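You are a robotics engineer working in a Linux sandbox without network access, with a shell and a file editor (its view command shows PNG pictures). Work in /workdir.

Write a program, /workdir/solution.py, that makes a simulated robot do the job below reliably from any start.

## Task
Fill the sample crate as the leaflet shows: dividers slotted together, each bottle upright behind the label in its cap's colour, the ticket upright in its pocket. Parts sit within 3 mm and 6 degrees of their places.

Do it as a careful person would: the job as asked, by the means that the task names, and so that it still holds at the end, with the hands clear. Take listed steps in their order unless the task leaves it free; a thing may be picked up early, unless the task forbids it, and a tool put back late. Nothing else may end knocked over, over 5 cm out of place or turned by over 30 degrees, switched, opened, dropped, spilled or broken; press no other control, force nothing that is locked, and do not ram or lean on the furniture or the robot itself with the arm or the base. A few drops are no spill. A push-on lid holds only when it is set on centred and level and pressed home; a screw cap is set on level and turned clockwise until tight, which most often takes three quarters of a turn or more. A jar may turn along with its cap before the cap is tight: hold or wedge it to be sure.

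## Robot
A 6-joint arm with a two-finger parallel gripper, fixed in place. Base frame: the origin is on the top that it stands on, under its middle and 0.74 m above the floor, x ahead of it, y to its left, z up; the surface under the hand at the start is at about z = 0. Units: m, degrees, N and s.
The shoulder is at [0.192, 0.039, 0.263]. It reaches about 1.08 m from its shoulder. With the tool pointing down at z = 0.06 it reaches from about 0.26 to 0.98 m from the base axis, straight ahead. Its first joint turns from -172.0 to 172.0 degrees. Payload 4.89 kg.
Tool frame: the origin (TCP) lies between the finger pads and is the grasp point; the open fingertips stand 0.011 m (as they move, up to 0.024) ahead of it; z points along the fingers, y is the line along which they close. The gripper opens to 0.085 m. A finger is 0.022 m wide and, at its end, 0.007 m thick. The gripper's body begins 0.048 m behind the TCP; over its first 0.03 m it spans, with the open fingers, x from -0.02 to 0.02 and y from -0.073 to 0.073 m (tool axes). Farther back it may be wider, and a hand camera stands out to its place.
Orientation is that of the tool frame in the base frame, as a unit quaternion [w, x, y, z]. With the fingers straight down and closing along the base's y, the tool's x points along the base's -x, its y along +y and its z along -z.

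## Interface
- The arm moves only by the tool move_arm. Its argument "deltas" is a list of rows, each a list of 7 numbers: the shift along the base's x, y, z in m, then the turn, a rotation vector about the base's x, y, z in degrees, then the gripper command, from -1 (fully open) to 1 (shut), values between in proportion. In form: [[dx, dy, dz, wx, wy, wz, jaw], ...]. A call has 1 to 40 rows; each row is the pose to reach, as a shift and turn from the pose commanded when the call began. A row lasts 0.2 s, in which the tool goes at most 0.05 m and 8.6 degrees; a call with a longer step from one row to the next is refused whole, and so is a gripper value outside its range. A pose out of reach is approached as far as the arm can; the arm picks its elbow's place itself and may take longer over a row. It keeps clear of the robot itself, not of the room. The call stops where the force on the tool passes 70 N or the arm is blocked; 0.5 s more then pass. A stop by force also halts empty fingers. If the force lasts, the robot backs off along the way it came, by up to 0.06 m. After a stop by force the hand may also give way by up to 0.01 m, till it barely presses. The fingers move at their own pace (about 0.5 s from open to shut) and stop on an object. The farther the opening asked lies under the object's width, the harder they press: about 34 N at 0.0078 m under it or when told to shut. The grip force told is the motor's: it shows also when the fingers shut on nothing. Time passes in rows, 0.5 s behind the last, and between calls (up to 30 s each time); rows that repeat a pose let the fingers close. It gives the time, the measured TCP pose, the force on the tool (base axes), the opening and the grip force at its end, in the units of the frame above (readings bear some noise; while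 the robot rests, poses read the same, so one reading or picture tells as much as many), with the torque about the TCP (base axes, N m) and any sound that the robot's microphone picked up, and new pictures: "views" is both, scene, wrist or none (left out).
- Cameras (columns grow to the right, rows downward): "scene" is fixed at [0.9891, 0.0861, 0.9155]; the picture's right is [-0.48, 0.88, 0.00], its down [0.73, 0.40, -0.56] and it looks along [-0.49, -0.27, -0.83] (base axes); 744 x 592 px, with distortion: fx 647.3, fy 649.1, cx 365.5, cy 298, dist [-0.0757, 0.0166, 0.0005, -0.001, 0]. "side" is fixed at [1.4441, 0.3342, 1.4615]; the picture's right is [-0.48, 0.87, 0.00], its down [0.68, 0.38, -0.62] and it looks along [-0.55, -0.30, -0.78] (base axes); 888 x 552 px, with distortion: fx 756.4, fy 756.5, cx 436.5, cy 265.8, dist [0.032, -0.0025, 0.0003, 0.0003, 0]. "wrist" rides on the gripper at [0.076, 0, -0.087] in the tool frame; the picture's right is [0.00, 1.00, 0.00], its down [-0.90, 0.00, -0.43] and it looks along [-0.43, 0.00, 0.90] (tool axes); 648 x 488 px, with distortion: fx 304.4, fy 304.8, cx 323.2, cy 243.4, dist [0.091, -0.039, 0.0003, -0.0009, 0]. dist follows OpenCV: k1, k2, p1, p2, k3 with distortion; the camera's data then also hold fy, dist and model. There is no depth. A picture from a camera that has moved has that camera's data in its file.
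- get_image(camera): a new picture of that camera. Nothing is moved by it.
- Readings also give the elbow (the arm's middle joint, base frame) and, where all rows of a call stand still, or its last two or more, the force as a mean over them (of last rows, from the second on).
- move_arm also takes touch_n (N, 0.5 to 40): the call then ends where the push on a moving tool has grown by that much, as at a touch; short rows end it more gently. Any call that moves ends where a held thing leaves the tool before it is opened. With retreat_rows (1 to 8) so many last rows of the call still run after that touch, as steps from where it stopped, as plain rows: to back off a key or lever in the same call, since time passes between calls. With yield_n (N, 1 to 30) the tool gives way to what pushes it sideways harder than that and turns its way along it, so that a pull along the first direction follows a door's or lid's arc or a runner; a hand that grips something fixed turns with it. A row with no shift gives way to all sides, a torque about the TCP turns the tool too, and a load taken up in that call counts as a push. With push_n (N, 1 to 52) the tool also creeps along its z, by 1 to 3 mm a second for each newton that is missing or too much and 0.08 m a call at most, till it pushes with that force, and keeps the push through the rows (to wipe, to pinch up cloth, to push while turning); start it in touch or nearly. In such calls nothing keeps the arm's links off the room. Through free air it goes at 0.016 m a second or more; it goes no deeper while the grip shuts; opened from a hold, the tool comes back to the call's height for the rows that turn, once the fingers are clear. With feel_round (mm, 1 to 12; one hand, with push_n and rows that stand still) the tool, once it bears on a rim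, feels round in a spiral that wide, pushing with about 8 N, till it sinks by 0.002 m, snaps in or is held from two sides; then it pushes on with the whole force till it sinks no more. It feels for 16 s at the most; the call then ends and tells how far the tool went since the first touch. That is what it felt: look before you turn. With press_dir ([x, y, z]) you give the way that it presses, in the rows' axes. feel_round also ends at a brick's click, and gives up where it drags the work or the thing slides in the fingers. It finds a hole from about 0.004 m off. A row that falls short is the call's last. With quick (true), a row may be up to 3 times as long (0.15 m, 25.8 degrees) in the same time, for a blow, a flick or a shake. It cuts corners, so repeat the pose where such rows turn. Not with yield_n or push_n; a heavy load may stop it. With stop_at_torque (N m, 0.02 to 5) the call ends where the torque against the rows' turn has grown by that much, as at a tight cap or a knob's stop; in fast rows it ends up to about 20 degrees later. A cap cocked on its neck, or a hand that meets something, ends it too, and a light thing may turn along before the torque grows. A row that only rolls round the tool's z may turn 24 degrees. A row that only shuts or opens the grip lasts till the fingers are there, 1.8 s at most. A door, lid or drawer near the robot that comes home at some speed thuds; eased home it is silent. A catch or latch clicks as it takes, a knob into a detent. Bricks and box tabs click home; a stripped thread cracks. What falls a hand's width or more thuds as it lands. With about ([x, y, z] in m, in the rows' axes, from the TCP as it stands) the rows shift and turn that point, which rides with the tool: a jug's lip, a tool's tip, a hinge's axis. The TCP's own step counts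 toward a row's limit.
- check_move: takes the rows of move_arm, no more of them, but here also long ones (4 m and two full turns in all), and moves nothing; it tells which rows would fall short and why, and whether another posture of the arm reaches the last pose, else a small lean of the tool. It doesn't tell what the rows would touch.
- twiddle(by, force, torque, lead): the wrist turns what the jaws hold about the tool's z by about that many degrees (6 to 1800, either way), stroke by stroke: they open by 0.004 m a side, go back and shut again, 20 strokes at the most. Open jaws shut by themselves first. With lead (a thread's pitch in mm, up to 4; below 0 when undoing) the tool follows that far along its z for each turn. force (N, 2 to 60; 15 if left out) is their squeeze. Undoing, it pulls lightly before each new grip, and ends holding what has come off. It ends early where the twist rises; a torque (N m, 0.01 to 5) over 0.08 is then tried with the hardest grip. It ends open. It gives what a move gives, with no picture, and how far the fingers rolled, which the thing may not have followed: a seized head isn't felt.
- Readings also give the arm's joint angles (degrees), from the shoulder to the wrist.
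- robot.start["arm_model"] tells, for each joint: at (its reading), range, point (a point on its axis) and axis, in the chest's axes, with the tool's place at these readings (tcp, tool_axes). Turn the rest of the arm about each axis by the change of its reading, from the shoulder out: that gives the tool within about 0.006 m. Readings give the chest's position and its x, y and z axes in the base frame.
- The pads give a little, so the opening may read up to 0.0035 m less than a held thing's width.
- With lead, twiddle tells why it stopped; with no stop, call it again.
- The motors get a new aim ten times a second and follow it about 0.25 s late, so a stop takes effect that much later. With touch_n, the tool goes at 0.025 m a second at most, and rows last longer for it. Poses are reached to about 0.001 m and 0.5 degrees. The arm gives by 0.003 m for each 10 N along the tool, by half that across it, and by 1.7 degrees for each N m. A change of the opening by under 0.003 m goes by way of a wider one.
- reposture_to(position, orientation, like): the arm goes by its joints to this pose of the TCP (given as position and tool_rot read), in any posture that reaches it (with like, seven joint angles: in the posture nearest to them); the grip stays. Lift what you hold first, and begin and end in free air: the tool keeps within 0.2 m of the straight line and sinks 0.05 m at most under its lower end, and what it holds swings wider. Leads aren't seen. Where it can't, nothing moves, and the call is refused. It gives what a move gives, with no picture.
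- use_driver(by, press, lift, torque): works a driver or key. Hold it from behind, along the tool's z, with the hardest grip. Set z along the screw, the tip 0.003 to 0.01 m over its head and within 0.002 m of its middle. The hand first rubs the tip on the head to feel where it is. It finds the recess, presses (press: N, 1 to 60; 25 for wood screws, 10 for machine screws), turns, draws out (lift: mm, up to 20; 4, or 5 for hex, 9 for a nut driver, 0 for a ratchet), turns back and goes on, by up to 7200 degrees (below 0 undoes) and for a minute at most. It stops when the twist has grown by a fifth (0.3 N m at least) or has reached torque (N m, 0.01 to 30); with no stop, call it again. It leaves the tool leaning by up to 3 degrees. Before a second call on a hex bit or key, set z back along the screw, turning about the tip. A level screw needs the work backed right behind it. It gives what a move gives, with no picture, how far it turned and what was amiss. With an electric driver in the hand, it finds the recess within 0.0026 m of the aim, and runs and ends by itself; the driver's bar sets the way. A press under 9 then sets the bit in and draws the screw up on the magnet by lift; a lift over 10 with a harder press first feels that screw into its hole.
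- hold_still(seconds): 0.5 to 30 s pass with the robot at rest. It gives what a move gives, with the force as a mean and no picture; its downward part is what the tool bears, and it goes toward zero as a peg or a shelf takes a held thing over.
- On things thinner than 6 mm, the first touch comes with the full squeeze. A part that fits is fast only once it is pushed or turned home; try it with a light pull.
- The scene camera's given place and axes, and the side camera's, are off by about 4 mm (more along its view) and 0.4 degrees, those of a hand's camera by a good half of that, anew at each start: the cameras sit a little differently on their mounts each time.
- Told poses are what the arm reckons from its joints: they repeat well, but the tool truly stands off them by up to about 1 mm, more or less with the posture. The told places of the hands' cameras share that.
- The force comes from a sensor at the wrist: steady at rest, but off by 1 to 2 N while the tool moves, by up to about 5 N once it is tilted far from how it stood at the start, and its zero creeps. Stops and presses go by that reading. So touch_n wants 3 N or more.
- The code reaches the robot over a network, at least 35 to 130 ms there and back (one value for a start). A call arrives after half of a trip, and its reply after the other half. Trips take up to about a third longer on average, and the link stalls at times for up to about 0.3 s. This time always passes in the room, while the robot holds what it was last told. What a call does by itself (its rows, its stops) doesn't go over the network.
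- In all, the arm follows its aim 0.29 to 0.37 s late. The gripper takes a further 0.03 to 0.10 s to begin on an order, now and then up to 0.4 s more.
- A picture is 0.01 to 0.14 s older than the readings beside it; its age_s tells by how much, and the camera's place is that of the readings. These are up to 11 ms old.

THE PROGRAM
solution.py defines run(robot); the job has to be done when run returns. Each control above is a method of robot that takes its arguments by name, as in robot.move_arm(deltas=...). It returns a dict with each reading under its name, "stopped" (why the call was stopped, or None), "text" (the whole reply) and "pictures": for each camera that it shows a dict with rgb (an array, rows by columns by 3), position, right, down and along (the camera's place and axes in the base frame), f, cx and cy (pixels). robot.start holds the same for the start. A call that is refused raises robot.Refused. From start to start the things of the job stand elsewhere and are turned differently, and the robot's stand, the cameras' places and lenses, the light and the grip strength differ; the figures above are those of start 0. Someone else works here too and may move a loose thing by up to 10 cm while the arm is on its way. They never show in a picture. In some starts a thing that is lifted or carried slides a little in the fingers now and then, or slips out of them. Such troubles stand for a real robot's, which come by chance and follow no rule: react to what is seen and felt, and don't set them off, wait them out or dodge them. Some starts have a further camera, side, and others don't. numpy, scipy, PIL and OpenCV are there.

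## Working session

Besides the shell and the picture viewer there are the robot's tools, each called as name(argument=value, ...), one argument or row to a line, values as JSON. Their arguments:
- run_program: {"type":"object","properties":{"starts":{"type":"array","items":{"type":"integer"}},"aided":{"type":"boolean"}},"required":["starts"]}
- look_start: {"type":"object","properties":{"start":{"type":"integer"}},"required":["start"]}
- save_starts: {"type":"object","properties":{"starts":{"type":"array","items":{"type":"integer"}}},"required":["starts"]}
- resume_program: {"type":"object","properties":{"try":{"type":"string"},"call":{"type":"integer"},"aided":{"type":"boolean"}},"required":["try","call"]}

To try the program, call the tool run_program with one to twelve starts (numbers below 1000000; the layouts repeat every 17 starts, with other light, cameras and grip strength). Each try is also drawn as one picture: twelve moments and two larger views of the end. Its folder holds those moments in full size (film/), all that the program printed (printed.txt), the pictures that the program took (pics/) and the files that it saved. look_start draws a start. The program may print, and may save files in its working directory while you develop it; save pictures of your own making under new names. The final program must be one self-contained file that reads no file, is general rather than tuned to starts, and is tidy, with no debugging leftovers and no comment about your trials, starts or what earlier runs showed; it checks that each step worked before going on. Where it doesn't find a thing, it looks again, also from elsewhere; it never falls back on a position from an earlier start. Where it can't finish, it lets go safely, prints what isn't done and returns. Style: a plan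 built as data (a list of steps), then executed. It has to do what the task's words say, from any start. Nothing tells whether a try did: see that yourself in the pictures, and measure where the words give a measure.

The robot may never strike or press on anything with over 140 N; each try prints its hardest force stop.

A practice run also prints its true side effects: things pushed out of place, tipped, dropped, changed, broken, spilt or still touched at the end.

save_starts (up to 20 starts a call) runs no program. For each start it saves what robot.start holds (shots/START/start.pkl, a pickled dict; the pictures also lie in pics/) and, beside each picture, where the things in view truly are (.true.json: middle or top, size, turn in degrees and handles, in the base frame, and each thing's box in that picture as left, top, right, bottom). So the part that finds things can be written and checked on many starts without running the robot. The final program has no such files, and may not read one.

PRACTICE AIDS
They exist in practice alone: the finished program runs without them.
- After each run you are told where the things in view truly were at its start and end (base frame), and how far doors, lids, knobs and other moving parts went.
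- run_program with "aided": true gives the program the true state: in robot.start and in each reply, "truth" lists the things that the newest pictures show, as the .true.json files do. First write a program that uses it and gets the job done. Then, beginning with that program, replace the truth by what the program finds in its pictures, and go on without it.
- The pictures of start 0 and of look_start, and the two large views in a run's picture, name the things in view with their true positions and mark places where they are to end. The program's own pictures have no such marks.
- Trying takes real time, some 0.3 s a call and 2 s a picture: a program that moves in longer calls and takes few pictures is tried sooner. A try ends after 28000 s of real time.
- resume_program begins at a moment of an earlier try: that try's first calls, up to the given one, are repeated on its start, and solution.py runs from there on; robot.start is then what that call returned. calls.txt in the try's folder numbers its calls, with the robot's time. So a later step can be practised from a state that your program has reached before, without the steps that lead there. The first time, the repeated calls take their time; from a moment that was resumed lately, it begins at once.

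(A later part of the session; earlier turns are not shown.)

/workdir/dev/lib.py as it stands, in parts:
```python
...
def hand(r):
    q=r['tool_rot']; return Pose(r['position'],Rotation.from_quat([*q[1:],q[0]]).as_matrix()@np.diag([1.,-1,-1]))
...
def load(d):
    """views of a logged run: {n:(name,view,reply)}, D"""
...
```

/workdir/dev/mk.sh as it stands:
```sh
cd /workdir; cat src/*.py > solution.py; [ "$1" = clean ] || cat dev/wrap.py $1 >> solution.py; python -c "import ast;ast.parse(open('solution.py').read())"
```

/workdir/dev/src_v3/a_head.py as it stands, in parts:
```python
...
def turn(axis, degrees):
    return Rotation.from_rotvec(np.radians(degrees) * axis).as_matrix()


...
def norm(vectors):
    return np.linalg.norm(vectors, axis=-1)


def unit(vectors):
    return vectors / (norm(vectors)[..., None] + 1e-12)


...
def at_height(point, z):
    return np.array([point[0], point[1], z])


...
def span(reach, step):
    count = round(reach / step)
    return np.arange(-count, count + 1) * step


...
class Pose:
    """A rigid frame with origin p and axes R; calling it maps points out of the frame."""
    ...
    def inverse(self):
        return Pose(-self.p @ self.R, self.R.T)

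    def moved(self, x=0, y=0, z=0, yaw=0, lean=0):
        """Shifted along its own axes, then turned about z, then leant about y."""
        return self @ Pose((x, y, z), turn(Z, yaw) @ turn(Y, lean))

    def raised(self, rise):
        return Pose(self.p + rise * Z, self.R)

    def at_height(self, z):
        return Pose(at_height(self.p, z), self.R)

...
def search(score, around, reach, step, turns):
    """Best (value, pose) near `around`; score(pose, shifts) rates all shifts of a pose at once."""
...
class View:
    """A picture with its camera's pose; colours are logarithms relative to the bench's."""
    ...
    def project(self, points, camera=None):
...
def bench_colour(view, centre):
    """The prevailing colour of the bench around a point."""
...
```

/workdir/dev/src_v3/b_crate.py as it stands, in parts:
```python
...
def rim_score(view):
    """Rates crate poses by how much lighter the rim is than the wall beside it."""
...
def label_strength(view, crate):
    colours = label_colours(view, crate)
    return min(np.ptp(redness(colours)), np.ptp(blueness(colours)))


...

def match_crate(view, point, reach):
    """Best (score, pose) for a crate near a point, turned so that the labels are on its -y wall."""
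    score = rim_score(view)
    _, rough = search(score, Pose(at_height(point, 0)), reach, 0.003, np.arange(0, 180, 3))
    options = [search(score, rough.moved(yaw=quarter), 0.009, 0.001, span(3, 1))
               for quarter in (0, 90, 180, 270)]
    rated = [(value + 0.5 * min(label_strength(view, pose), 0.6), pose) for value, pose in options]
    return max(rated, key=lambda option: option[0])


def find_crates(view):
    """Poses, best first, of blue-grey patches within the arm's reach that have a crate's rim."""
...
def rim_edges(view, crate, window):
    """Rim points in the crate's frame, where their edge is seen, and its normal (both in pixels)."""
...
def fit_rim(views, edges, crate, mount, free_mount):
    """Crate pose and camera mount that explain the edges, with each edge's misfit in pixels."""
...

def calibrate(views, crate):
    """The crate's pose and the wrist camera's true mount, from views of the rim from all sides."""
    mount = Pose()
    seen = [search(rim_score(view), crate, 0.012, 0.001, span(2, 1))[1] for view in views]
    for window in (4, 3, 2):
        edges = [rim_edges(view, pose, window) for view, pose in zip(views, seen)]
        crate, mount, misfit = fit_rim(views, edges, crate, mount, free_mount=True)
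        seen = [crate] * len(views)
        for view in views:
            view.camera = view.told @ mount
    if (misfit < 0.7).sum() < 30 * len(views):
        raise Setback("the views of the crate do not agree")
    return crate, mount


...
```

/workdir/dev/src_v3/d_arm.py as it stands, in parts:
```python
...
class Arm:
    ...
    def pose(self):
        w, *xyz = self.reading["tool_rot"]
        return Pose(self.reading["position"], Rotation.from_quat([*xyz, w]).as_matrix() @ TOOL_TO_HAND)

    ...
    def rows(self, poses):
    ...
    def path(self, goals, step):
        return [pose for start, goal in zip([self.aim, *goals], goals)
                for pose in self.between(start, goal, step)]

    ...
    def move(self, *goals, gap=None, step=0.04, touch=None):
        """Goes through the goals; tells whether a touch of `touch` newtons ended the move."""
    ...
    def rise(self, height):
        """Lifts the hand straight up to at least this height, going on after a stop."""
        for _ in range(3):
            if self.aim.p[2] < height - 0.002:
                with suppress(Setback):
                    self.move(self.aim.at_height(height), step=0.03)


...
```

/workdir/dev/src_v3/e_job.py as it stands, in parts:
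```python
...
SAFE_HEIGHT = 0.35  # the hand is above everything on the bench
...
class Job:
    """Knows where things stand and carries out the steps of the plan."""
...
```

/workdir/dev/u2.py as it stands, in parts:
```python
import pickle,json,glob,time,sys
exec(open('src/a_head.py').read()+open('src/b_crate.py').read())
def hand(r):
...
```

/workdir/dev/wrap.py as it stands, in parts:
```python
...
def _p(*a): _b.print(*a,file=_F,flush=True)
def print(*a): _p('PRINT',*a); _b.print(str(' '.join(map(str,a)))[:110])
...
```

```bash
cd /workdir && cat runs/021_start116/pics/000_wrist.json | tr -d ' \n'; echo; cat runs/021_start111/pics/000_scene.json | tr -d ' \n'; echo; python - <<'E'
import json,glob,collections,re
import numpy as np, cv2
c=collections.Counter()
for f in glob.glob('runs/*/pics/000_*.json'):
    if 'true' in f: continue
    j=json.load(open(f)); c[(f.split('_')[-1],j.get('model'),tuple(sorted(j)))]+=1
for k,v in c.items(): print(v,k)
M={}
for f in sorted(glob.glob('runs/*/log.txt')):
    for l in open(f):
        if l.startswith('SURVEY'): M[f.split('start')[1].split('/')[0]]=re.findall(r'array\(\[(.*?)\]',l)
A=np.array([[float(x) for s in v for x in s.split(',')] for v in M.values() if len(v)==2]); print(len(A),A.mean(0).round(2),A.std(0).round(2)); print(np.sort(abs(A),0)[-5:])
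ims=[cv2.imread('runs/021_start111/pics/000_side.png')]+[cv2.imread(f) for f in sorted(glob.glob('runs/023_start116/pics/*wrist.png'))[2:10:3]]
ims=[cv2.resize(i,(640,440)) for i in ims]
cv2.imwrite('v/a.png',np.vstack([np.hstack(ims[:2]),np.hstack(ims[2:4])]))
E
```

```text
{"position":[0.1093,-0.4397,0.4283],"right":[0.001,1.0,-0.0004],"down":[0.9028,-0.0007,0.4301],"along":[0.4301,-0.0009,-0.9028],"f":304.4,"cx":323.2,"cy":243.4,"fy":304.8,"dist":[0.091,-0.039,0.0003,-0.0009,0],"model":"radial","age_s":0.018}
{"position":[-0.1375,-1.3153,0.6336],"right":[0.8929,-0.4504,0.0],"down":[-0.2445,-0.4848,-0.8397],"along":[0.3782,0.7497,-0.543],"f":668.2,"cx":365.5,"cy":298.0,"fy":670.1,"dist":[-0.0757,0.0166,0.0005,-0.001,0],"model":"radial","age_s":0.065}
105 ('wrist.json', 'radial', ('age_s', 'along', 'cx', 'cy', 'dist', 'down', 'f', 'fy', 'model', 'position', 'right'))
105 ('scene.json', 'radial', ('age_s', 'along', 'cx', 'cy', 'dist', 'down', 'f', 'fy', 'model', 'position', 'right'))
105 ('side.json', 'radial', ('age_s', 'along', 'cx', 'cy', 'dist', 'down', 'f', 'fy', 'model', 'position', 'right'))
31 [ 0.1   0.9   0.28  0.1   0.02 -0.05] [1.59 1.97 2.62 0.32 0.2  0.15]
[[2.1  1.9  3.6  0.35 0.29 0.22]
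 [2.5  2.3  3.9  0.36 0.3  0.26]
 [3.1  2.4  4.7  0.45 0.42 0.29]
 [3.5  2.9  5.   0.49 0.44 0.34]
 [4.3  9.3  7.5  1.51 0.45 0.34]]
```

View /workdir/v/a.png

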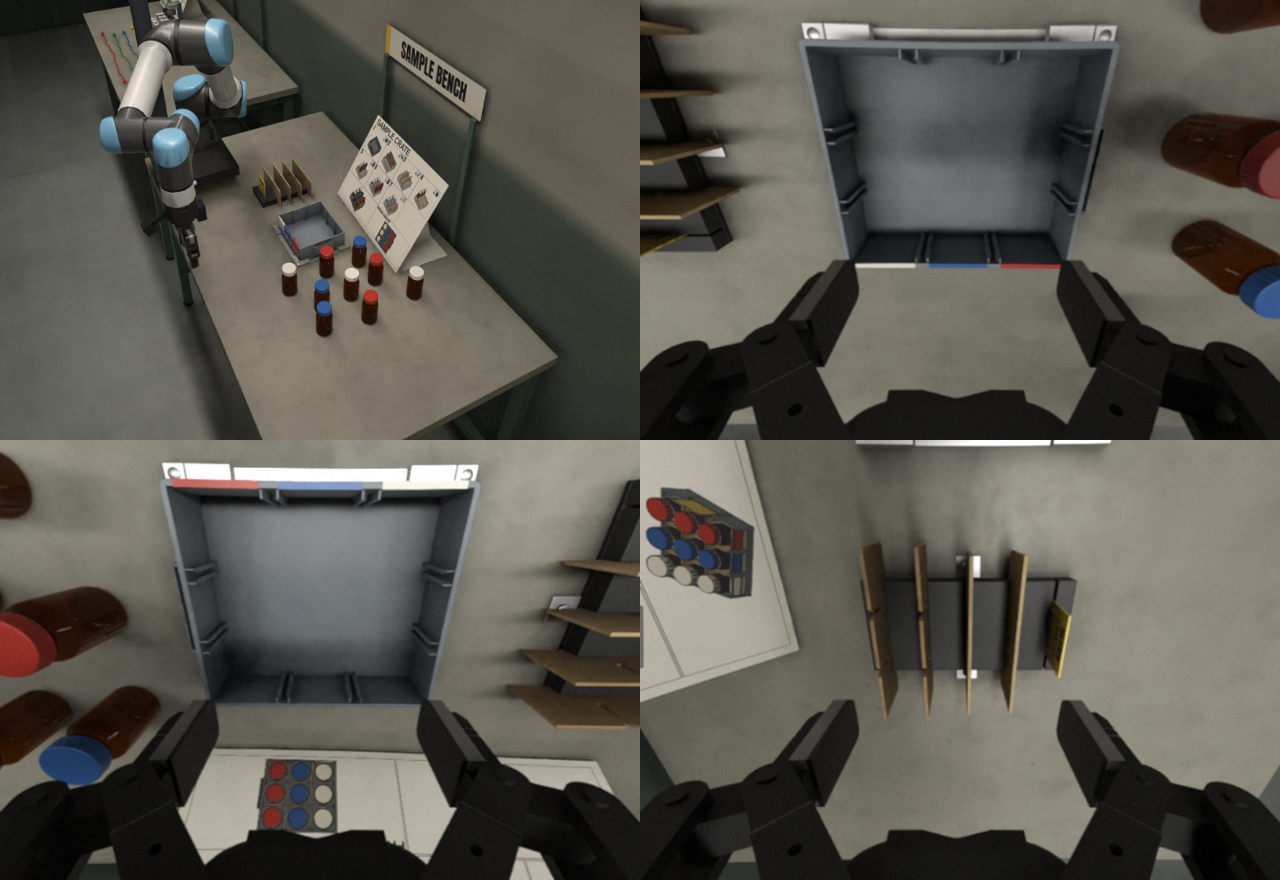

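```bash
cd /workdir && cat > dev/inj6.py <<'E'

def _run(robot):
    job=Job(robot); a=job.arm
    def chk(name,poses):
        r=robot.check_move(deltas=a.rows(poses)); _p('CHK',name,r['text'][:420].replace('\n',' | '))
    def swing(d,p=None):
        p=p or a.aim; return Pose(a.axis+turn(Z,d)@(p.p-a.axis),turn(Z,d)@p.R)
    for k in range(2):
        chk('roll',[a.aim.moved(yaw=-d) for d in range(5,280,7)])
        chk('swing',[swing(d) for d in range(2,70,2)])
        chk('radial',[Pose(a.aim.p-d*unit((a.aim.p-a.axis)*(1,1,0)),a.aim.R) for d in np.arange(.02,.4,.02)])
        chk('up',[a.aim.raised(d) for d in np.arange(.02,.2,.02)])
        a.rise(SAFE_HEIGHT)
E
sh dev/mk.sh dev/inj6.py
cat > dev/x6.py <<'E'
from lib import *
d=sys.argv[1]; V,D=load(d)
W=[n for n,(c,mk,r,last) in V.items() if c=='wrist']
D['mounts'].pop('wrist')
crate=find_crates(V[W[0]][1]())[0]; print(crate.p,crate.yaw)
views=[V[n][1]() for n in W[1:7]]
mount=Pose()
S=[search(rim_score(view), crate, 0.012, 0.001, span(2, 1)) for view in views]; seen=[s[1] for s in S]
for s in S: print(round(float(s[0]),2),np.round((s[1].p-crate.p)*1000),s[1].yaw)
for window in (4,3,2,2,2,2):
    edges = [rim_edges(view, pose, window) for view, pose in zip(views, seen)]
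    crate, mount, misfit = fit_rim(views, edges, crate, mount, free_mount=True)
    seen = [crate] * len(views)
    for view in views: view.camera = view.told @ mount
    parts=np.split(misfit,np.cumsum([len(e[0]) for e in edges])[:-1])
    print(np.round(mount.p*1000,1),np.round(Rotation.from_matrix(mount.R).as_rotvec(degrees=True),2),np.round(crate.p,4),[(int((p<.7).sum()),len(p)) for p in parts],np.median(misfit).round(2))
E
python -W ignore dev/x6.py runs/023_start116; python -W ignore dev/x6.py runs/019_start39 | tail -4
```

```text
[ 0.6   -0.275  0.   ] 180.0
0.81 [-4. -2.  0.] 179.0
0.69 [ 0. -1.  0.] 180.0
0.82 [-4.  1.  0.] 180.0
0.82 [-6.  0.  0.] 179.0
0.87 [1. 2. 0.] 179.0
0.7 [0. 0. 0.] 180.0
[ 1.1  9.1 -3.4] [ 1.48 -0.1  -0.14] [ 0.5998 -0.2749  0.    ] [(8, 74), (61, 75), (21, 33), (24, 58), (59, 69), (62, 73)] 0.3
[ 0.9  9.4 -3.6] [ 1.52 -0.05 -0.14] [ 0.5998 -0.2748  0.    ] [(25, 80), (66, 75), (53, 79), (37, 92), (69, 88), (67, 75)] 0.35
[ 0.8  9.3 -3.6] [ 1.51 -0.04 -0.15] [ 0.5998 -0.2749  0.    ] [(25, 53), (64, 75), (52, 72), (38, 86), (67, 80), (67, 75)] 0.29
[ 0.7  9.3 -3.6] [ 1.51 -0.02 -0.15] [ 0.5998 -0.2749  0.    ] [(23, 50), (65, 75), (52, 71), (38, 86), (67, 80), (67, 75)] 0.25
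[ 0.8  9.3 -3.6] [ 1.51 -0.04 -0.14] [ 0.5998 -0.2749  0.    ] [(22, 50), (65, 75), (52, 71), (38, 86), (67, 80), (67, 75)] 0.26
[ 0.8  9.3 -3.6] [ 1.51 -0.03 -0.15] [ 0.5998 -0.2749  0.    ] [(24, 50), (65, 75), (52, 71), (38, 86), (67, 80), (67, 75)] 0.25
[ 1.5  0.  -1.9] [ 0.45 -0.3  -0.05] [ 0.6001 -0.2248  0.    ] [(96, 96), (75, 75), (92, 92), (73, 98), (87, 91), (66, 75)] 0.24
[ 1.5 -0.  -1.9] [ 0.44 -0.3  -0.04] [ 0.6001 -0.2248  0.    ] [(96, 96), (75, 75), (92, 92), (73, 98), (87, 91), (66, 75)] 0.24
[ 1.5  0.  -1.9] [ 0.45 -0.3  -0.04] [ 0.6001 -0.2248  0.    ] [(96, 96), (75, 75), (92, 92), (73, 98), (87, 91), (66, 75)] 0.24
[ 1.5 -0.  -1.9] [ 0.44 -0.3  -0.04] [ 0.6001 -0.2248  0.    ] [(96, 96), (75, 75), (92, 92), (73, 98), (87, 91), (66, 75)] 0.24
```

run_program(
  starts=[111],
  aided=true,
)

```text
start 111: the program ran to its end; ended at 2 s after 9 calls; force stops 0; side effects: none; picture: runs/024_start111/film.png
truly, at the start (base frame, m): long divider middle [0.325, -0.29, 0.036], turned -90.0 degrees; short divider middle [0.245, -0.29, 0.036], turned -90.0 degrees; long divider middle [0.365, -0.29, 0.036], turned -90.0 degrees; short divider middle [0.285, -0.29, 0.037], turned -90.0 degrees; lot ticket middle [0.206, -0.29, 0.04], turned -90.0 degrees; white-capped bottle middle [0.274, -0.825, 0.044], turned 70.0 degrees; white-capped bottle middle [0.118, -0.725, 0.044], turned -61.0 degrees; white-capped bottle middle [0.446, -0.904, 0.044], turned -117.0 degrees; blue-capped bottle middle [0.147, -0.896, 0.044], turned -1.0 degrees; blue-capped bottle middle [0.362, -0.721, 0.044], turned 144.0 degrees; blue-capped bottle middle [0.176, -0.825, 0.044], turned -77.0 degrees; red-capped bottle middle [0.25, -0.714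, 0.044], turned 47.0 degrees; red-capped bottle middle [0.369, -0.807, 0.044], turned -164.0 degrees; red-capped bottle middle [0.281, -0.919, 0.044], turned 114.0 degrees
truly, at the end (base frame, m): long divider middle [0.325, -0.29, 0.036], turned -90.0 degrees; short divider middle [0.245, -0.29, 0.036], turned -90.0 degrees; long divider middle [0.365, -0.29, 0.036], turned -90.0 degrees; short divider middle [0.285, -0.29, 0.037], turned -90.0 degrees; lot ticket middle [0.206, -0.29, 0.04], turned -90.0 degrees; white-capped bottle middle [0.274, -0.825, 0.044], turned 70.0 degrees; white-capped bottle middle [0.118, -0.725, 0.044], turned -61.0 degrees; white-capped bottle middle [0.446, -0.904, 0.044], turned -117.0 degrees; blue-capped bottle middle [0.147, -0.896, 0.044], turned -1.0 degrees; blue-capped bottle middle [0.362, -0.721, 0.044], turned 144.0 degrees; blue-capped bottle middle [0.176, -0.825, 0.044], turned -77.0 degrees; red-capped bottle middle [0.25, -0.714, 0.044], turned 47.0 degrees; red-capped bottle middle [0.369, -0.807, 0.044], turned -164.0 degrees; red-capped bottle middle [0.281, -0.919, 0.044], turned 114.0 degrees
```

```bash
cd /workdir && grep CHK $(ls -d runs/*_start111 | tail -1)/log.txt
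```

```text
CHK roll every row is in reach
CHK swing every row is in reach
CHK radial would fall short: row 1, 2, 3, 4, 5, 6, 7, 8, 9, 10, 11, 12, 13, 14, 15, 16, 17, 18, 19 (row 1: the arm would meet the robot's body; short by 0.009 m and 0.0 degrees; no clear posture reaches the last pose from here; it does with the tool turned by [21.0, 21.0, 0.0] degrees about the base axes)
CHK up every row is in reach
CHK roll every row is in reach
CHK swing every row is in reach
CHK radial would fall short: row 1, 2, 3, 4, 5, 6, 7, 8, 9, 10, 11, 12, 13, 14, 15, 16, 17, 18, 19 (row 1: the arm would meet the robot's body; short by 0.012 m and 0.0 degrees; no clear posture reaches the last pose from here; it does with the tool turned by [-30.0, 0.0, 0.0] degrees about the base axes)
CHK up would fall short: row 7, 8, 9 (row 7: joint 3 at its end (1 is at the shoulder); short by 0.011 m and 0.0 degrees; no clear posture reaches the last pose from here)
```

```bash
cd /workdir && nproc && python - <<'E'
import sys; sys.path.append('dev'); from ed import ed
s=open('src/b_crate.py').read()
if 'def match_rim' not in s:
  ed('b_crate.py','''def calibrate(views, crate):
''','''def match_rim(view, crate):
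    """Where the crate seems to stand to a camera that is a little off its told place."""
    options = [search(rim_score(view), crate.raised(z), 0.016, 0.001, span(2, 1)) for z in span(0.012, 0.003)]
    return max(options, key=lambda option: option[0])[1]


def calibrate(views, crate):
''','''    seen = [search(rim_score(view), crate, 0.012, 0.001, span(2, 1))[1] for view in views]
    for window in (4, 3, 2):''','''    seen = [match_rim(view, crate) for view in views]
    for window in (4, 3, 2):''')
E
cat > dev/x7.py <<'E'
from lib import *
from multiprocessing import Pool
import os
cv2.setNumThreads(1)
def pic(f):
    p=json.load(open(f[:-4]+'.json')); p['rgb']=cv2.imread(f)[...,::-1].copy(); return p
st0=pickle.load(open('shots/0/start.pkl','rb')); REL=View(st0['pictures']['wrist']).told.inverse()@hand(st0)
def one(d):
    P=[pic(f) for f in sorted(glob.glob(d+'/pics/*wrist.png'))[1:8]]
    if len(P)<7: return ''
    H=[View(p).told@REL for p in P]
    v0=View(P[0],hand=H[0],gap=.085); C=find_crates(v0)
    if not C: return d+' nocrate'
    b=bench_colour(v0,C[0].p)
    def cal(off):
        Q=[]
        for p in P:
            t=View(p).told@off; Q.append({**p,'position':t.p,'right':t.R[:,0],'down':t.R[:,1],'along':t.R[:,2]})
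        c=find_crates(View(Q[0],hand=H[0],gap=.085))[0]
        V=[View(q,None,b,h,.085) for q,h in zip(Q[1:],H[1:])]
        t=time.process_time(); c,m=calibrate(V,c); t=time.process_time()-t
        E=[rim_edges(v,c,2) for v in V]; mis=fit_rim(V,E,c,m,False)[2]
        return off@m,int((mis<.7).sum()),t
    m,n,t=cal(Pose()); rng=np.random.default_rng(len(d)+int(d.split('start')[1])); out=[]
    for k in range(3):
        off=m@Pose(rng.normal(0,1,3)*(.003,.003,.006),turn(rng.normal(0,.4,3),1))
        try: m2,n2,_=cal(off); out.append((round(float(norm(m2.p-m.p))*1000,1),n2))
        except Exception as e: out.append((repr(e)[:12],np.round((m.inverse()@off).p*1000)))
    return f"{d[5:]} {np.round(m.p*1000,1)} {n} {t:.1f}s {out}"
D={d.split('start')[1]:d for d in sorted(glob.glob('runs/0*')) if int(d[5:8])>=6 and len(glob.glob(d+'/pics/*wrist.png'))>8}
with Pool(os.cpu_count()) as p:
    for l in p.imap(one,list(D.values())): print(l,flush=True)
E
OMP_NUM_THREADS=1 OPENBLAS_NUM_THREADS=1 timeout 570 python -W ignore dev/x7.py
```

```text
2
runs/006_start10 nocrate
runs/006_start11 nocrate
runs/006_start13 nocrate
runs/006_start2 nocrate
runs/006_start4 nocrate
019_start6 [ 0.4  0.7 -1.2] 492 1.7s [(0.0, 474), (0.1, 502), ("IndexError('", array([-5., -5.,  9.]))]
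008_start7 [1.3 1.7 3. ] 497 1.8s [(0.0, 498), (0.0, 480), (0.0, 492)]
runs/006_start9 nocrate
007_start12 [ 0.9  1.6 -0.7] 505 1.8s [(0.0, 495), (0.0, 501), ("IndexError('", array([ 2., -3., 10.]))]
007_start3 [-0.5  1.3  0. ] 505 1.8s [(0.0, 508), ("IndexError('", array([-1.,  2., 10.])), (0.0, 509)]
019_start17 [-3.1  0.5  1.5] 489 1.9s [(0.0, 496), ("IndexError('", array([-0.,  2., 11.])), (0.0, 501)]
010_start18 [ 0.2 -0.3 -0.3] 566 1.8s [("IndexError('", array([-0., -4., 15.])), (0.0, 565), (0.0, 566)]
011_start19 [0.3 1.9 0.3] 502 1.8s [(0.0, 494), (0.0, 502), (0.0, 495)]
008_start21 [1.4 1.  2.3] 523 1.8s [(0.0, 520), (0.0, 533), (0.0, 512)]
008_start22 [ 0.2  0.9 -0.4] 485 1.9s [(0.0, 483), (0.0, 478), (0.0, 486)]
008_start23 [ 3.5  2.4 -0.5] 517 1.8s [(0.0, 507), (0.0, 489), ("IndexError('", array([-4., -4., 12.]))]
019_start24 [-0.9 -2.3  3.3] 515 1.9s [(0.0, 528), (0.0, 504), (0.0, 518)]
011_start25 [-2.1 -0.1 -3.4] 528 2.0s [(0.1, 527), (0.1, 527), (0.0, 527)]
018_start26 [4.3 1.6 7.5] 486 1.8s [(0.1, 499), (0.1, 492), (0.0, 485)]
008_start27 [0.4 1.4 2.5] 465 1.9s [(0.0, 456), (0.0, 468), (0.0, 466)]
011_start15 [-0.4  1.1 -3.9] 513 2.0s [(0.0, 510), (0.0, 511), (0.0, 503)]
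011_start20 [0.4 1.5 5. ] 508 2.0s [(0.0, 508), (0.0, 507), ("IndexError('", array([-2., -4., 10.]))]
013_start16 [ 0.1 -1.8  3. ] 497 2.2s [(0.0, 496), (0.0, 488), (0.0, 495)]
014_start28 [-2.1  0.9 -0.8] 525 2.2s [(0.0, 525), (0.0, 530), (0.0, 524)]
014_start29 [-2.1  0.9  0.2] 532 2.0s [(0.0, 532), (0.0, 524), (0.0, 528)]
014_start30 [1.6 1.9 1.5] 544 2.0s [(0.0, 537), (0.0, 540), (0.0, 545)]
014_start31 [1.2 1.3 0.6] 491 2.2s [(0.0, 472), (0.0, 491), (0.0, 488)]
019_start32 [-0.4  1.2  1.9] 521 1.9s [(0.0, 509), (0.0, 524), (0.0, 518)]
018_start33 [0.1 1.4 1.4] 492 1.9s [(0.1, 472), (0.0, 490), (0.1, 473)]
014_start34 [-1.   1.2 -1.2] 501 1.9s [(0.0, 502), (0.1, 487), ("IndexError('", array([ -2.,   0., -16.]))]
014_start35 [-1.   1.1 -1.4] 535 2.0s [(0.0, 536), (0.0, 517), (0.0, 515)]
019_start36 [-2.5 -2.9 -4.7] 528 1.9s [(0.0, 528), (0.0, 525), ("IndexError('", array([ 4., -5.,  8.]))]
014_start37 [ 1.8 -1.2  2.2] 515 1.9s [(0.1, 532), (0.0, 518), (0.0, 514)]
019_start38 [-0.6 -0.7 -2.2] 480 1.9s [("IndexError('", array([-3., -1.,  7.])), (0.1, 492), (0.0, 492)]
019_start39 [ 1.5 -0.  -1.9] 486 1.9s [(0.0, 500), (0.0, 497), (0.0, 492)]
019_start40 [-0.5  0.4 -1.1] 509 2.0s [("IndexError('", array([-3.,  1., 11.])), (0.0, 484), (0.0, 516)]
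020_start102 [-2.1  0.7  4.2] 495 1.8s [(0.1, 474), (0.0, 499), (0.1, 492)]
020_start103 [0.5 3.  4.4] 489 1.7s [(0.0, 485), (0.0, 467), (0.0, 490)]
020_start104 [ 2.8 -0.6 -4.7] 507 1.7s [(0.0, 510), ("IndexError('", array([ 3., -1., 14.])), (0.0, 510)]
020_start105 [ 1.4 -0.1 -2.6] 508 2.0s [(0.0, 510), (0.0, 507), (0.0, 497)]
020_start106 [ 0.9  0.8 -0.1] 512 1.8s [(0.1, 514), (0.1, 501), (0.1, 513)]
020_start107 [-0.3  0.8  0.9] 487 1.7s [(0.0, 484), (0.0, 475), (0.0, 488)]
020_start108 [ 0.1  2.  -0.2] 504 2.0s [(0.0, 505), (0.0, 501), (0.0, 494)]
```

```bash
cd /workdir && python - <<'E'
import sys; sys.path.append('dev'); from ed import ed
ed('b_crate.py',('def match_rim(view, crate):','def calibrate('),'',
'''def match_crate(view, point, reach):
''','''def match_rim(view, crate, reach, rises):
    """Best (score, pose) near a pose; a camera that is off its told place sees the crate risen or sunk."""
    options = [search(rim_score(view), crate.raised(rise), reach, 0.001, span(3, 1)) for rise in rises]
    return max(options, key=lambda option: option[0])


def match_crate(view, point, reach):
''',
('''    score = rim_score(view)
    _, rough = search(score, Pose(at_height(point, 0))''','    return max(rated'),
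'''    _, rough = search(rim_score(view), Pose(at_height(point, 0)), reach, 0.003, np.arange(0, 180, 3))
    options = [match_rim(view, rough.moved(yaw=yaw), 0.009, span(0.008, 0.008)) for yaw in (0, 90, 180, 270)]
    rated = [(value + 0.5 * min(label_strength(view, pose), 0.6), pose.at_height(0)) for value, pose in options]
''',
'''    seen = [match_rim(view, crate) for view in views]''','''    seen = [match_rim(view, crate, 0.016, span(0.012, 0.003))[1] for view in views]''')
s=open('dev/x7.py').read()
s=s.replace("with Pool","D={k:v for k,v in D.items() if k in sys.argv[1:]}\nwith Pool")
open('dev/x7.py','w').write(s)
E
OMP_NUM_THREADS=1 OPENBLAS_NUM_THREADS=1 timeout 570 python -W ignore dev/x7.py 116 6 12 3 17 18 34 36 38 40 104 109 110 112 113 114 115 117 118 5231 70419 388207
```

```text
019_start6 [ 0.4  0.7 -1.2] 492 2.9s [(0.0, 474), (0.1, 502), (0.1, 506)]
007_start12 [ 0.9  1.6 -0.7] 505 3.0s [(0.0, 495), (0.0, 501), (0.0, 504)]
007_start3 [-0.5  1.3  0. ] 505 3.3s [(0.0, 511), (0.0, 510), (0.0, 509)]
019_start17 [-3.1  0.5  1.5] 489 2.9s [(0.0, 497), (0.0, 494), (0.0, 501)]
010_start18 [ 0.2 -0.3 -0.3] 566 2.9s [(0.0, 576), (0.0, 565), (0.0, 566)]
014_start34 [-1.   1.2 -1.2] 501 3.1s [(0.0, 502), (0.1, 487), (0.1, 476)]
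019_start36 [-2.5 -2.9 -4.7] 528 3.0s [(0.0, 528), (0.0, 525), (0.0, 541)]
019_start38 [-0.6 -0.7 -2.2] 480 3.0s [(0.0, 498), (0.1, 492), (0.1, 493)]
019_start40 [-0.5  0.4 -1.1] 509 2.9s [(0.0, 514), (0.0, 484), (0.0, 516)]
020_start104 [ 2.8 -0.6 -4.7] 507 2.9s [(0.0, 509), (0.0, 514), (0.0, 509)]
020_start109 [1.8 0.7 5.1] 502 2.9s [(0.0, 515), (0.0, 512), (0.0, 507)]
020_start110 [ 2.2 -1.7  1. ] 525 2.7s [(0.0, 530), (0.0, 526), (0.0, 526)]
021_start112 [-0.3  2.9  1.6] 524 2.6s [(0.0, 527), (0.1, 521), (0.0, 524)]
021_start113 [0.2 1.  0.9] 500 3.1s [(0.0, 483), (0.0, 490), (0.1, 484)]
021_start114 [ 4.5 -1.4 -1.9] 548 3.1s [(0.1, 537), (0.0, 546), (0.0, 556)]
021_start115 [ 2.   0.6 -1.7] 519 2.9s [(0.0, 509), (0.0, 518), (0.0, 510)]
023_start116 [ 1.1 -0.2 -8.1] 503 3.0s [(0.0, 490), (0.0, 514), (0.0, 484)]
021_start117 [ 0.1 -1.1 -4.1] 495 2.8s [(0.1, 498), (0.0, 495), (0.0, 496)]
021_start118 [-1.   0.4 -2. ] 538 3.4s [(0.0, 529), (0.0, 537), (0.0, 526)]
021_start388207 [ 2.3  1.9 -0.9] 549 3.0s [(0.0, 549), (0.0, 546), (0.0, 548)]
021_start5231 [1.9 0.2 0.2] 542 2.3s [(0.0, 533), (0.0, 540), (0.0, 545)]
021_start70419 [-1.1 -0.1  2.6] 524 2.4s [(0.0, 533), (0.0, 524), (0.0, 535)]
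```

```bash
cd /workdir && python - <<'E'
import cv2,numpy as np,glob,json
rows=[]
for d in ('021_start118','021_start70419'):
    F=sorted(glob.glob(f'runs/{d}/pics/*wrist.png')); S=sorted(glob.glob(f'runs/{d}/pics/*scene.png'))
    print([f[-13:-10] for f in F[-24:]])
    ims=[cv2.imread(f) for f in F[-2:]]
    rows.append(np.hstack(ims))
cv2.imwrite('v/a.png',(255*(np.vstack(rows)/255.)**.7).astype(np.uint8))
E
```

```text
['289', '302', '304', '311', '317', '319', '326', '332', '334', '342', '344', '346', '354', '356', '358', '366', '368', '370', '378', '380', '382', '389', '395', '398']
['301', '304', '306', '313', '319', '321', '328', '334', '336', '345', '347', '349', '357', '359', '361', '369', '371', '373', '381', '383', '385', '393', '395', '397']
```

View /workdir/v/a.png

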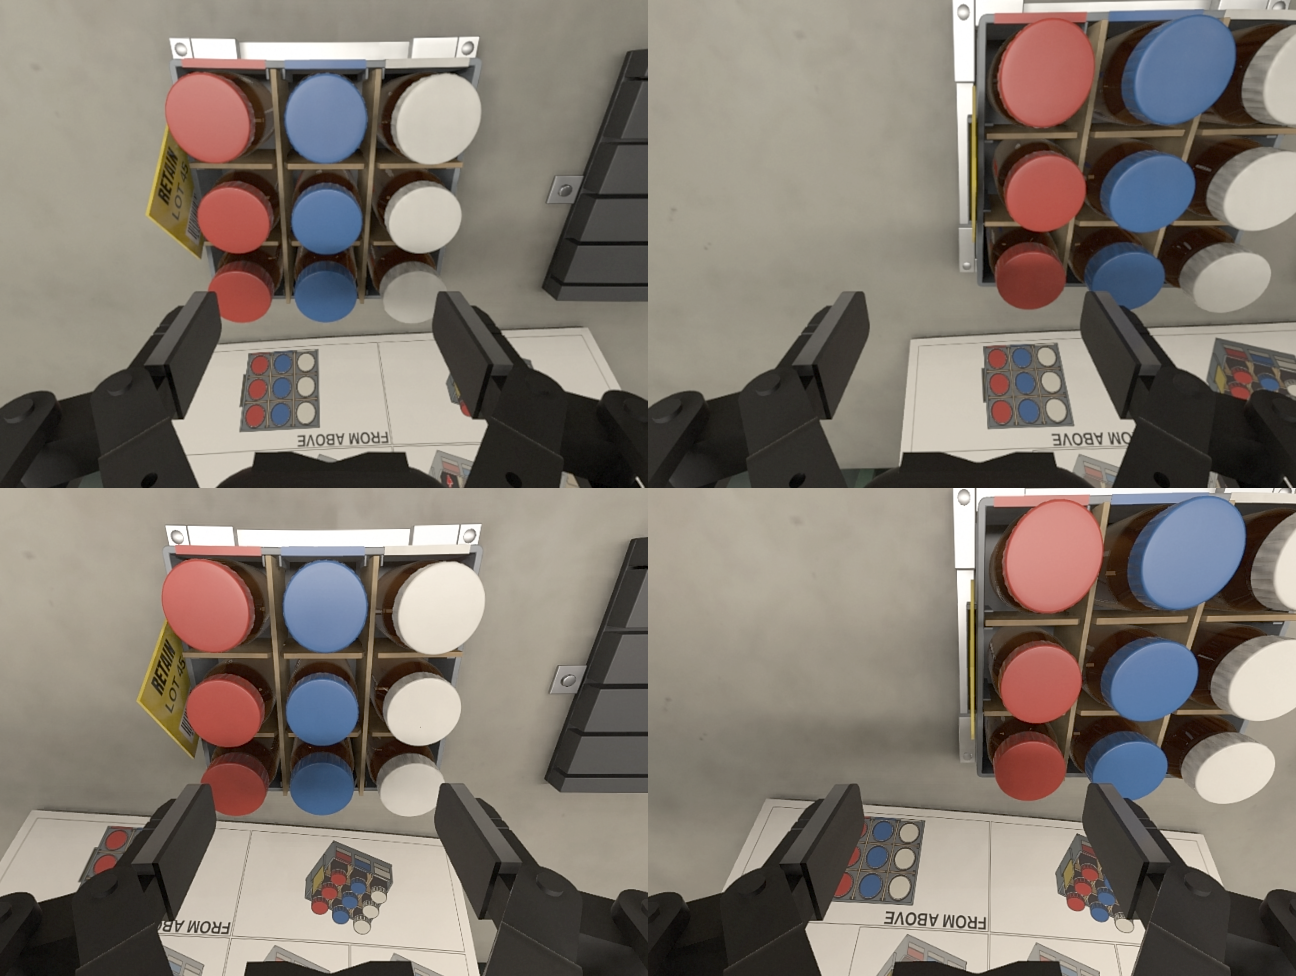

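```bash
cd /workdir && cat > dev/x8.py <<'E'
from lib import *
def pic(f):
    p=json.load(open(f[:-4]+'.json')); p['rgb']=cv2.imread(f)[...,::-1].copy(); return p
rows=[]
for d,P,ns in (('021_start118',(.645,-.261,.06),'311 317 319 326 332 334 344'),('021_start70419',(.508,-.225,.06),'313 319 321 328 334 336 347')):
    F=[f'runs/{d}/pics/{n}_wrist.png' for n in ns.split()]
    ims=[cv2.resize(cv2.imread(f)[:400,100:500],(260,260)) for f in F]
    for f in [sorted(glob.glob(f'runs/{d}/pics/*{c}.png'))[k] for c,k in(('scene',-1),('side',-1),('scene',-4))]:
        v=View(pic(f)); x,y=map(int,v.project(np.array(P))); ims.append(cv2.resize(cv2.imread(f)[y-40:y+40,x-40:x+40],(260,260),interpolation=cv2.INTER_CUBIC))
    rows+= [np.hstack(ims[:5]),np.hstack(ims[5:])]
cv2.imwrite('v/a.png',(255*(np.vstack(rows)/255.)**.7).astype(np.uint8))
E
python dev/x8.py && echo ok
```

```text
ok
```

View /workdir/v/a.png

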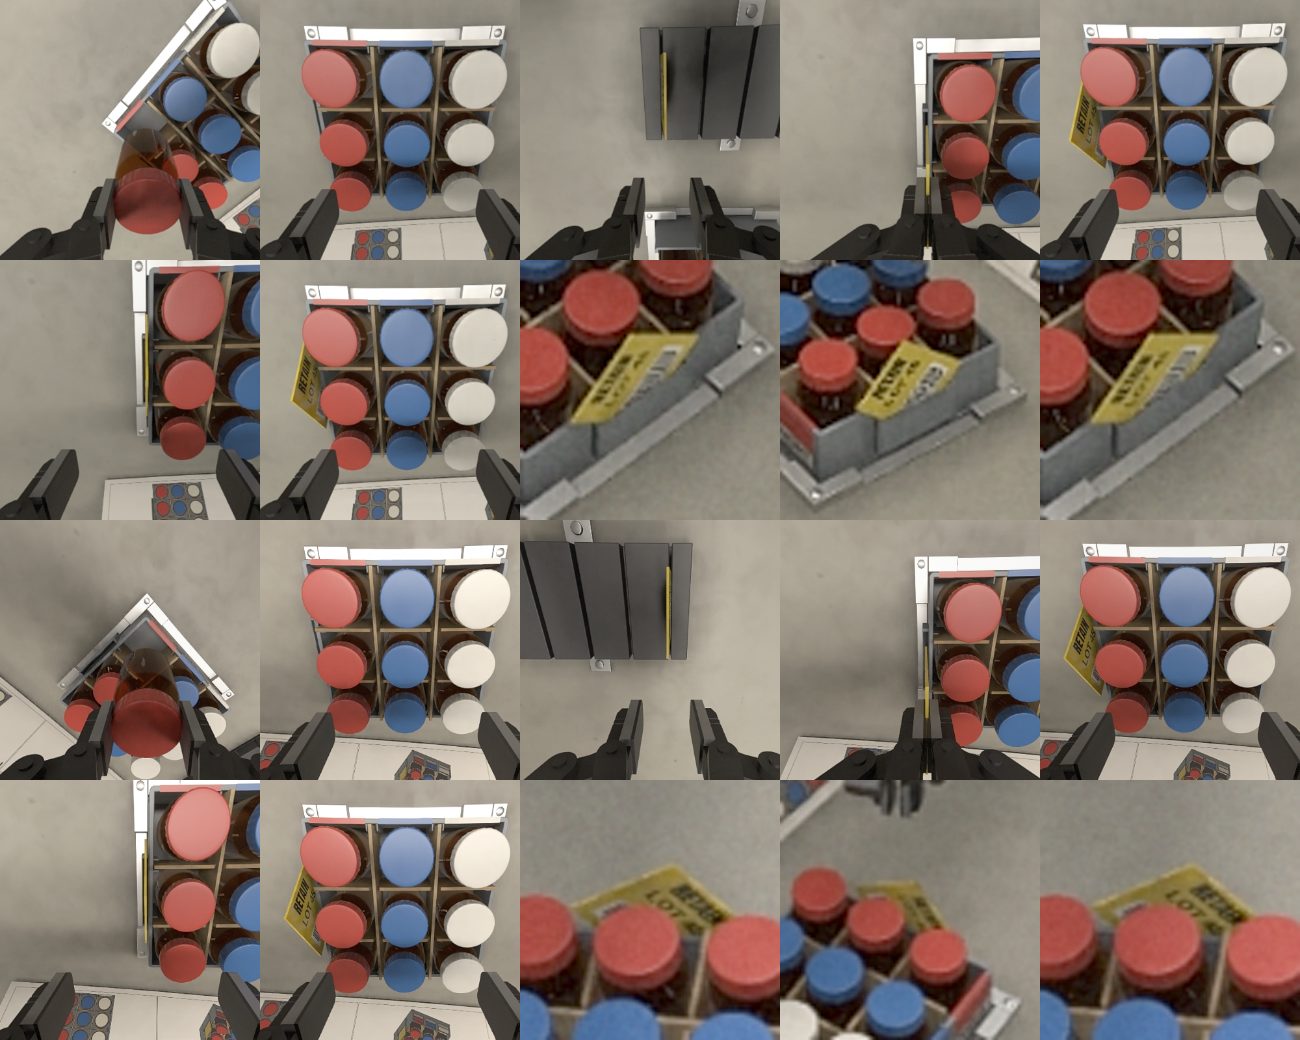

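```bash
cd /workdir && grep -h "LOOK_AT_LOAD ('ticket" runs/01[1-9]_*/log.txt | sed 's/.*true//' | tr '\n' ' ' | cut -c1-1800; echo; python - <<'E'
import glob
for d,n in (('021_start118','326'),('021_start70419','328')):
    P=[f.split('/')[-1][:3] for f in sorted(glob.glob(f'runs/{d}/pics/*.png')) if '/000_' not in f]
    C=[l for l in open(f'runs/{d}/calls.txt') if 'get_image' in l]; print(len(P),len(C),C[P.index(n)])
    k=int(C[P.index(n)].split()[0]); print(''.join(open(f'runs/{d}/calls.txt').readlines()[k-7:k+5]))
E
cat > dev/inj7.py <<'E'

def _run(robot):
    robot.start.setdefault('arm_model',{'point':[[.06,0,0]]})
    r=robot.hold_still(seconds=.5); robot.start.update({k:v for k,v in r.items() if k!='pictures'}); robot.start.setdefault('pictures',{})
    job=Job(robot); a=job.arm; a.opening=0
    def show():
        T=robot.get_image(camera='wrist')['truth']+robot.get_image(camera='scene')['truth']
        c=[t for t in T if 'crate' in t['name']][0]; t=[t for t in T if 'ticket' in t['name']][0]
        C=Pose(at_height(c['centre'],0),turn(Z,c['yaw'])).moved(-.0035).inverse()
        _p('T',np.round(C(t['centre'])*1000,1),t['tilt'],'hand',np.round(C(a.pose.p)*1000,1),a.reading['contact_force'])
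    show(); a.move(a.aim.raised(-.03),step=.015); show()
    for k in range(4): a.move(a.aim.raised(-.00325),step=.002,touch=4); show()
E
sh dev/mk.sh dev/inj7.py
```

```text
', '[-1.1 -0.   0.5] yaw -0.2 tilt 0') ', '[-0.2 -0.7 -0.1] yaw -0.3 tilt 0') ', '[0.1 1.1 0.1] yaw -0.1 tilt 0') ', '[-0.4  0.3 -0.1] yaw -0.1 tilt 0') ', '[-0.8  0.7  0.1] yaw 0.4 tilt 0') ', '[ 0.3  0.5 -0.4] yaw 0.2 tilt 0') ', '[ 0.3 -0.6  0.4] yaw 0.2 tilt 0') ', '[-0.5  0.3  0.4] yaw 0.2 tilt 0') ', '[ 0.5 -0.6 -0.2] yaw -0.1 tilt 0') ', '[-0.4 -0.4 -0.2] yaw 0.1 tilt 0') ', '[ 0.1  0.4 -0.6] yaw 0.0 tilt 0') ', '[-0.1 -0.5  0.2] yaw -0.2 tilt 0') ', '[ 0.3  0.7 -0.2] yaw -0.0 tilt 0') ', '[-0.4  0.6 -0. ] yaw -0.2 tilt 0') ', '[-0.1  0.2 -0.4] yaw 0.1 tilt 0') ', '[ 0.3 -0.1  0.4] yaw -0.2 tilt 0') ', '[ 0.   1.3 -0. ] yaw -0.3 tilt 1') ', '[ 0.2  0.3 -0.1] yaw -0.4 tilt 0') ', '[-0.1 -0.3  0.2] yaw -0.3 tilt 0') ', '[-0.4  0.8 -0.1] yaw -0.2 tilt 0') ', '[ 0.5 -0.5  0.6] yaw -0.2 tilt 0') ', '[ 0.6 -0.3  0.5] yaw 0.2 tilt 0') ', '[ 0.4 -0.9 -0.5] yaw 0.1 tilt 0') ', '[ 0.9 -0.  -0.2] yaw -0.2 tilt 0') 

97 97 288 450.9 s get_image

282 441.2 s get_image
283 442.6 s move_arm
284 444.5 s move_arm
285 445.6 s move_arm
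286 446.7 s move_arm
287 450.8 s move_arm
288 450.9 s get_image
289 452.1 s move_arm
290 455.6 s move_arm
291 457.1 s move_arm
292 458.7 s move_arm
293 460.6 s move_arm

99 99 289 446.7 s get_image

283 436.8 s get_image
284 438.3 s move_arm
285 440.2 s move_arm
286 441.3 s move_arm
287 442.6 s move_arm
288 446.6 s move_arm
289 446.7 s get_image
290 447.8 s move_arm
291 451.3 s move_arm
292 452.8 s move_arm
293 454.3 s move_arm
294 456.4 s move_arm
```

resume_program(
  try="021_start118",
  call=287,
  aided=true,
)

```text
start 118: the program ran to its end; ended at 459 s after 18 calls; force stops 0; side effects: lot ticket is still touched; picture: runs/025_start118/film.png
truly, at the start (base frame, m): long divider middle [0.435, 0.024, 0.036], turned -45.0 degrees; short divider middle [0.378, -0.032, 0.036], turned -45.0 degrees; long divider middle [0.463, 0.053, 0.036], turned -45.0 degrees; short divider middle [0.406, -0.004, 0.037], turned -45.0 degrees; lot ticket middle [0.351, -0.059, 0.04], turned -45.0 degrees; white-capped bottle middle [0.777, -0.39, 0.044], turned 115.0 degrees; white-capped bottle middle [0.556, -0.421, 0.044], turned -53.0 degrees; white-capped bottle middle [0.952, -0.325, 0.044], turned -96.0 degrees; blue-capped bottle middle [0.716, -0.572, 0.044], turned 28.0 degrees; blue-capped bottle middle [0.773, -0.266, 0.044], turned -145.0 degrees; blue-capped bottle middle [0.683, -0.463, 0.044], turned 1.0 degrees; red-capped bottle middle [0.697, -0.327, 0.044], turned 53.0 degrees; red-capped bottle middle [0.823, -0.331, 0.044], turned -142.0 degrees; red-capped bottle middle [0.886, -0.389, 0.044], turned 151.0 degrees; sample crate middle [0.586, -0.197, 0.028], turned -45.0 degrees; leaflet middle [0.725, 0.034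, 0.133], turned -41.0 degrees
truly, at the end (base frame, m): long divider middle [0.602, -0.175, 0.036], turned -45.0 degrees; short divider middle [0.604, -0.213, 0.036], turned 45.0 degrees; long divider middle [0.565, -0.212, 0.036], turned -45.0 degrees; short divider middle [0.564, -0.173, 0.036], turned 45.0 degrees; lot ticket middle [0.648, -0.257, 0.082], turned 45.0 degrees; white-capped bottle middle [0.544, -0.152, 0.049], turned 68.0 degrees; white-capped bottle middle [0.581, -0.114, 0.049], turned -85.0 degrees; white-capped bottle middle [0.507, -0.191, 0.049], turned -99.0 degrees; blue-capped bottle middle [0.546, -0.231, 0.049], turned -4.0 degrees; blue-capped bottle middle [0.622, -0.155, 0.049], turned 168.0 degrees; blue-capped bottle middle [0.584, -0.192, 0.049], turned -31.0 degrees; red-capped bottle middle [0.661, -0.195, 0.049], turned 5.0 degrees; red-capped bottle middle [0.623, -0.233, 0.049], turned 171.0 degrees; red-capped bottle middle [0.587, -0.272, 0.049], turned 148.0 degrees; sample crate middle [0.586, -0.196, 0.028], turned -45.0 degrees; leaflet middle [0.725, 0.034, 0.133], turned -41.0 degrees
```

resume_program(
  try="021_start70419",
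  call=288,
  aided=true,
)

```text
start 70419: the program ran to its end; ended at 454 s after 18 calls; force stops 0; side effects: lot ticket is still touched; picture: runs/026_start70419/film.png
truly, at the start (base frame, m): long divider middle [0.86, -0.275, 0.036], turned -180.0 degrees; short divider middle [0.86, -0.195, 0.036], turned -180.0 degrees; long divider middle [0.86, -0.315, 0.036], turned -180.0 degrees; short divider middle [0.86, -0.235, 0.037], turned 180.0 degrees; lot ticket middle [0.86, -0.156, 0.04], turned -180.0 degrees; white-capped bottle middle [0.325, -0.224, 0.044], turned -20.0 degrees; white-capped bottle middle [0.51, -0.013, 0.044], turned 145.0 degrees; white-capped bottle middle [0.225, -0.389, 0.044], turned 120.0 degrees; blue-capped bottle middle [0.322, -0.034, 0.044], turned -81.0 degrees; blue-capped bottle middle [0.434, -0.301, 0.044], turned 62.0 degrees; blue-capped bottle middle [0.411, -0.096, 0.044], turned -129.0 degrees; red-capped bottle middle [0.412, -0.181, 0.044], turned -67.0 degrees; red-capped bottle middle [0.271, -0.311, 0.044], turned 80.0 degrees; red-capped bottle middle [0.308, -0.118, 0.044], turned 34.0 degrees
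truly, at the end (base frame, m): long divider middle [0.599, -0.253, 0.036], turned 180.0 degrees; short divider middle [0.571, -0.226, 0.036], turned 90.0 degrees; long divider middle [0.599, -0.2, 0.036], turned 180.0 degrees; short divider middle [0.627, -0.226, 0.036], turned 90.0 degrees; lot ticket middle [0.509, -0.227, 0.082], turned 90.0 degrees; white-capped bottle middle [0.656, -0.227, 0.049], turned 57.0 degrees; white-capped bottle middle [0.656, -0.28, 0.049], turned 177.0 degrees; white-capped bottle middle [0.656, -0.174, 0.049], turned -133.0 degrees; blue-capped bottle middle [0.6, -0.173, 0.049], turned -65.0 degrees; blue-capped bottle middle [0.598, -0.279, 0.049], turned 125.0 degrees; blue-capped bottle middle [0.598, -0.227, 0.049], turned -82.0 degrees; red-capped bottle middle [0.542, -0.279, 0.049], turned -5.0 degrees; red-capped bottle middle [0.543, -0.173, 0.049], turned 171.0 degrees; red-capped bottle middle [0.542, -0.227, 0.049], turned 80.0 degrees; sample crate middle [0.596, -0.226, 0.028], turned 180.0 degrees; leaflet middle [0.516, -0.48, 0.133], turned 174.0 degrees
```

```bash
cd /workdir && for d in $(ls -d runs/* | tail -2); do echo $d; grep "^T \|Error" $d/log.txt; done
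```

```text
runs/025_start118
T [ 90.5   0.7 125. ] 0 hand [ 90.2   0.6 162.2] [0.2, -0.3, 0.7]
T [90.5  0.7 94. ] 0 hand [ 90.2   0.7 131.6] [-0.4, 0.6, 0.5]
T [90.5  0.7 91. ] 0 hand [ 90.2   0.4 128.3] [0.7, -0.4, 0.3]
T [90.5  0.7 88. ] 0 hand [ 90.3   0.6 125.2] [1.2, 0.7, -0.1]
T [90.5  0.7 85. ] 0 hand [ 90.2   0.6 122.3] [0.2, -0.1, 0.1]
T [90.5  0.7 82. ] 0 hand [ 90.3   0.8 119. ] [0.3, 0.5, 0.3]
runs/026_start70419
T [ 91.5   1.  125. ] 0 hand [ 91.2  -0.3 161.7] [-0.1, -0.1, -0.7]
T [91.5  1.  94. ] 0 hand [ 91.    0.  131.5] [-0.1, 0.4, -0.2]
T [91.5  1.  91. ] 0 hand [ 90.9  -0.3 128.4] [-0.6, 0.3, -0.2]
T [91.5  1.  88. ] 0 hand [ 91.   -0.1 125.2] [-0.5, 0.2, -0.6]
T [90.5  1.  85. ] 0 hand [ 91.   -0.2 122. ] [-0.5, 0.1, -0.4]
T [90.5  1.  82. ] 0 hand [ 90.6  -0.2 118.9] [0.0, 0.0, -0.5]
```

```bash
cd /workdir && python - <<'E'
s=open('dev/inj7.py').read()
s=s[:s.index("    show(); a.move")].replace("a.opening=0","a.opening=.008")+"    _p('T gap',a.gap); show()\n"
open('dev/inj8.py','w').write(s)
E
sh dev/mk.sh dev/inj8.py
```

```text
(no output)
```

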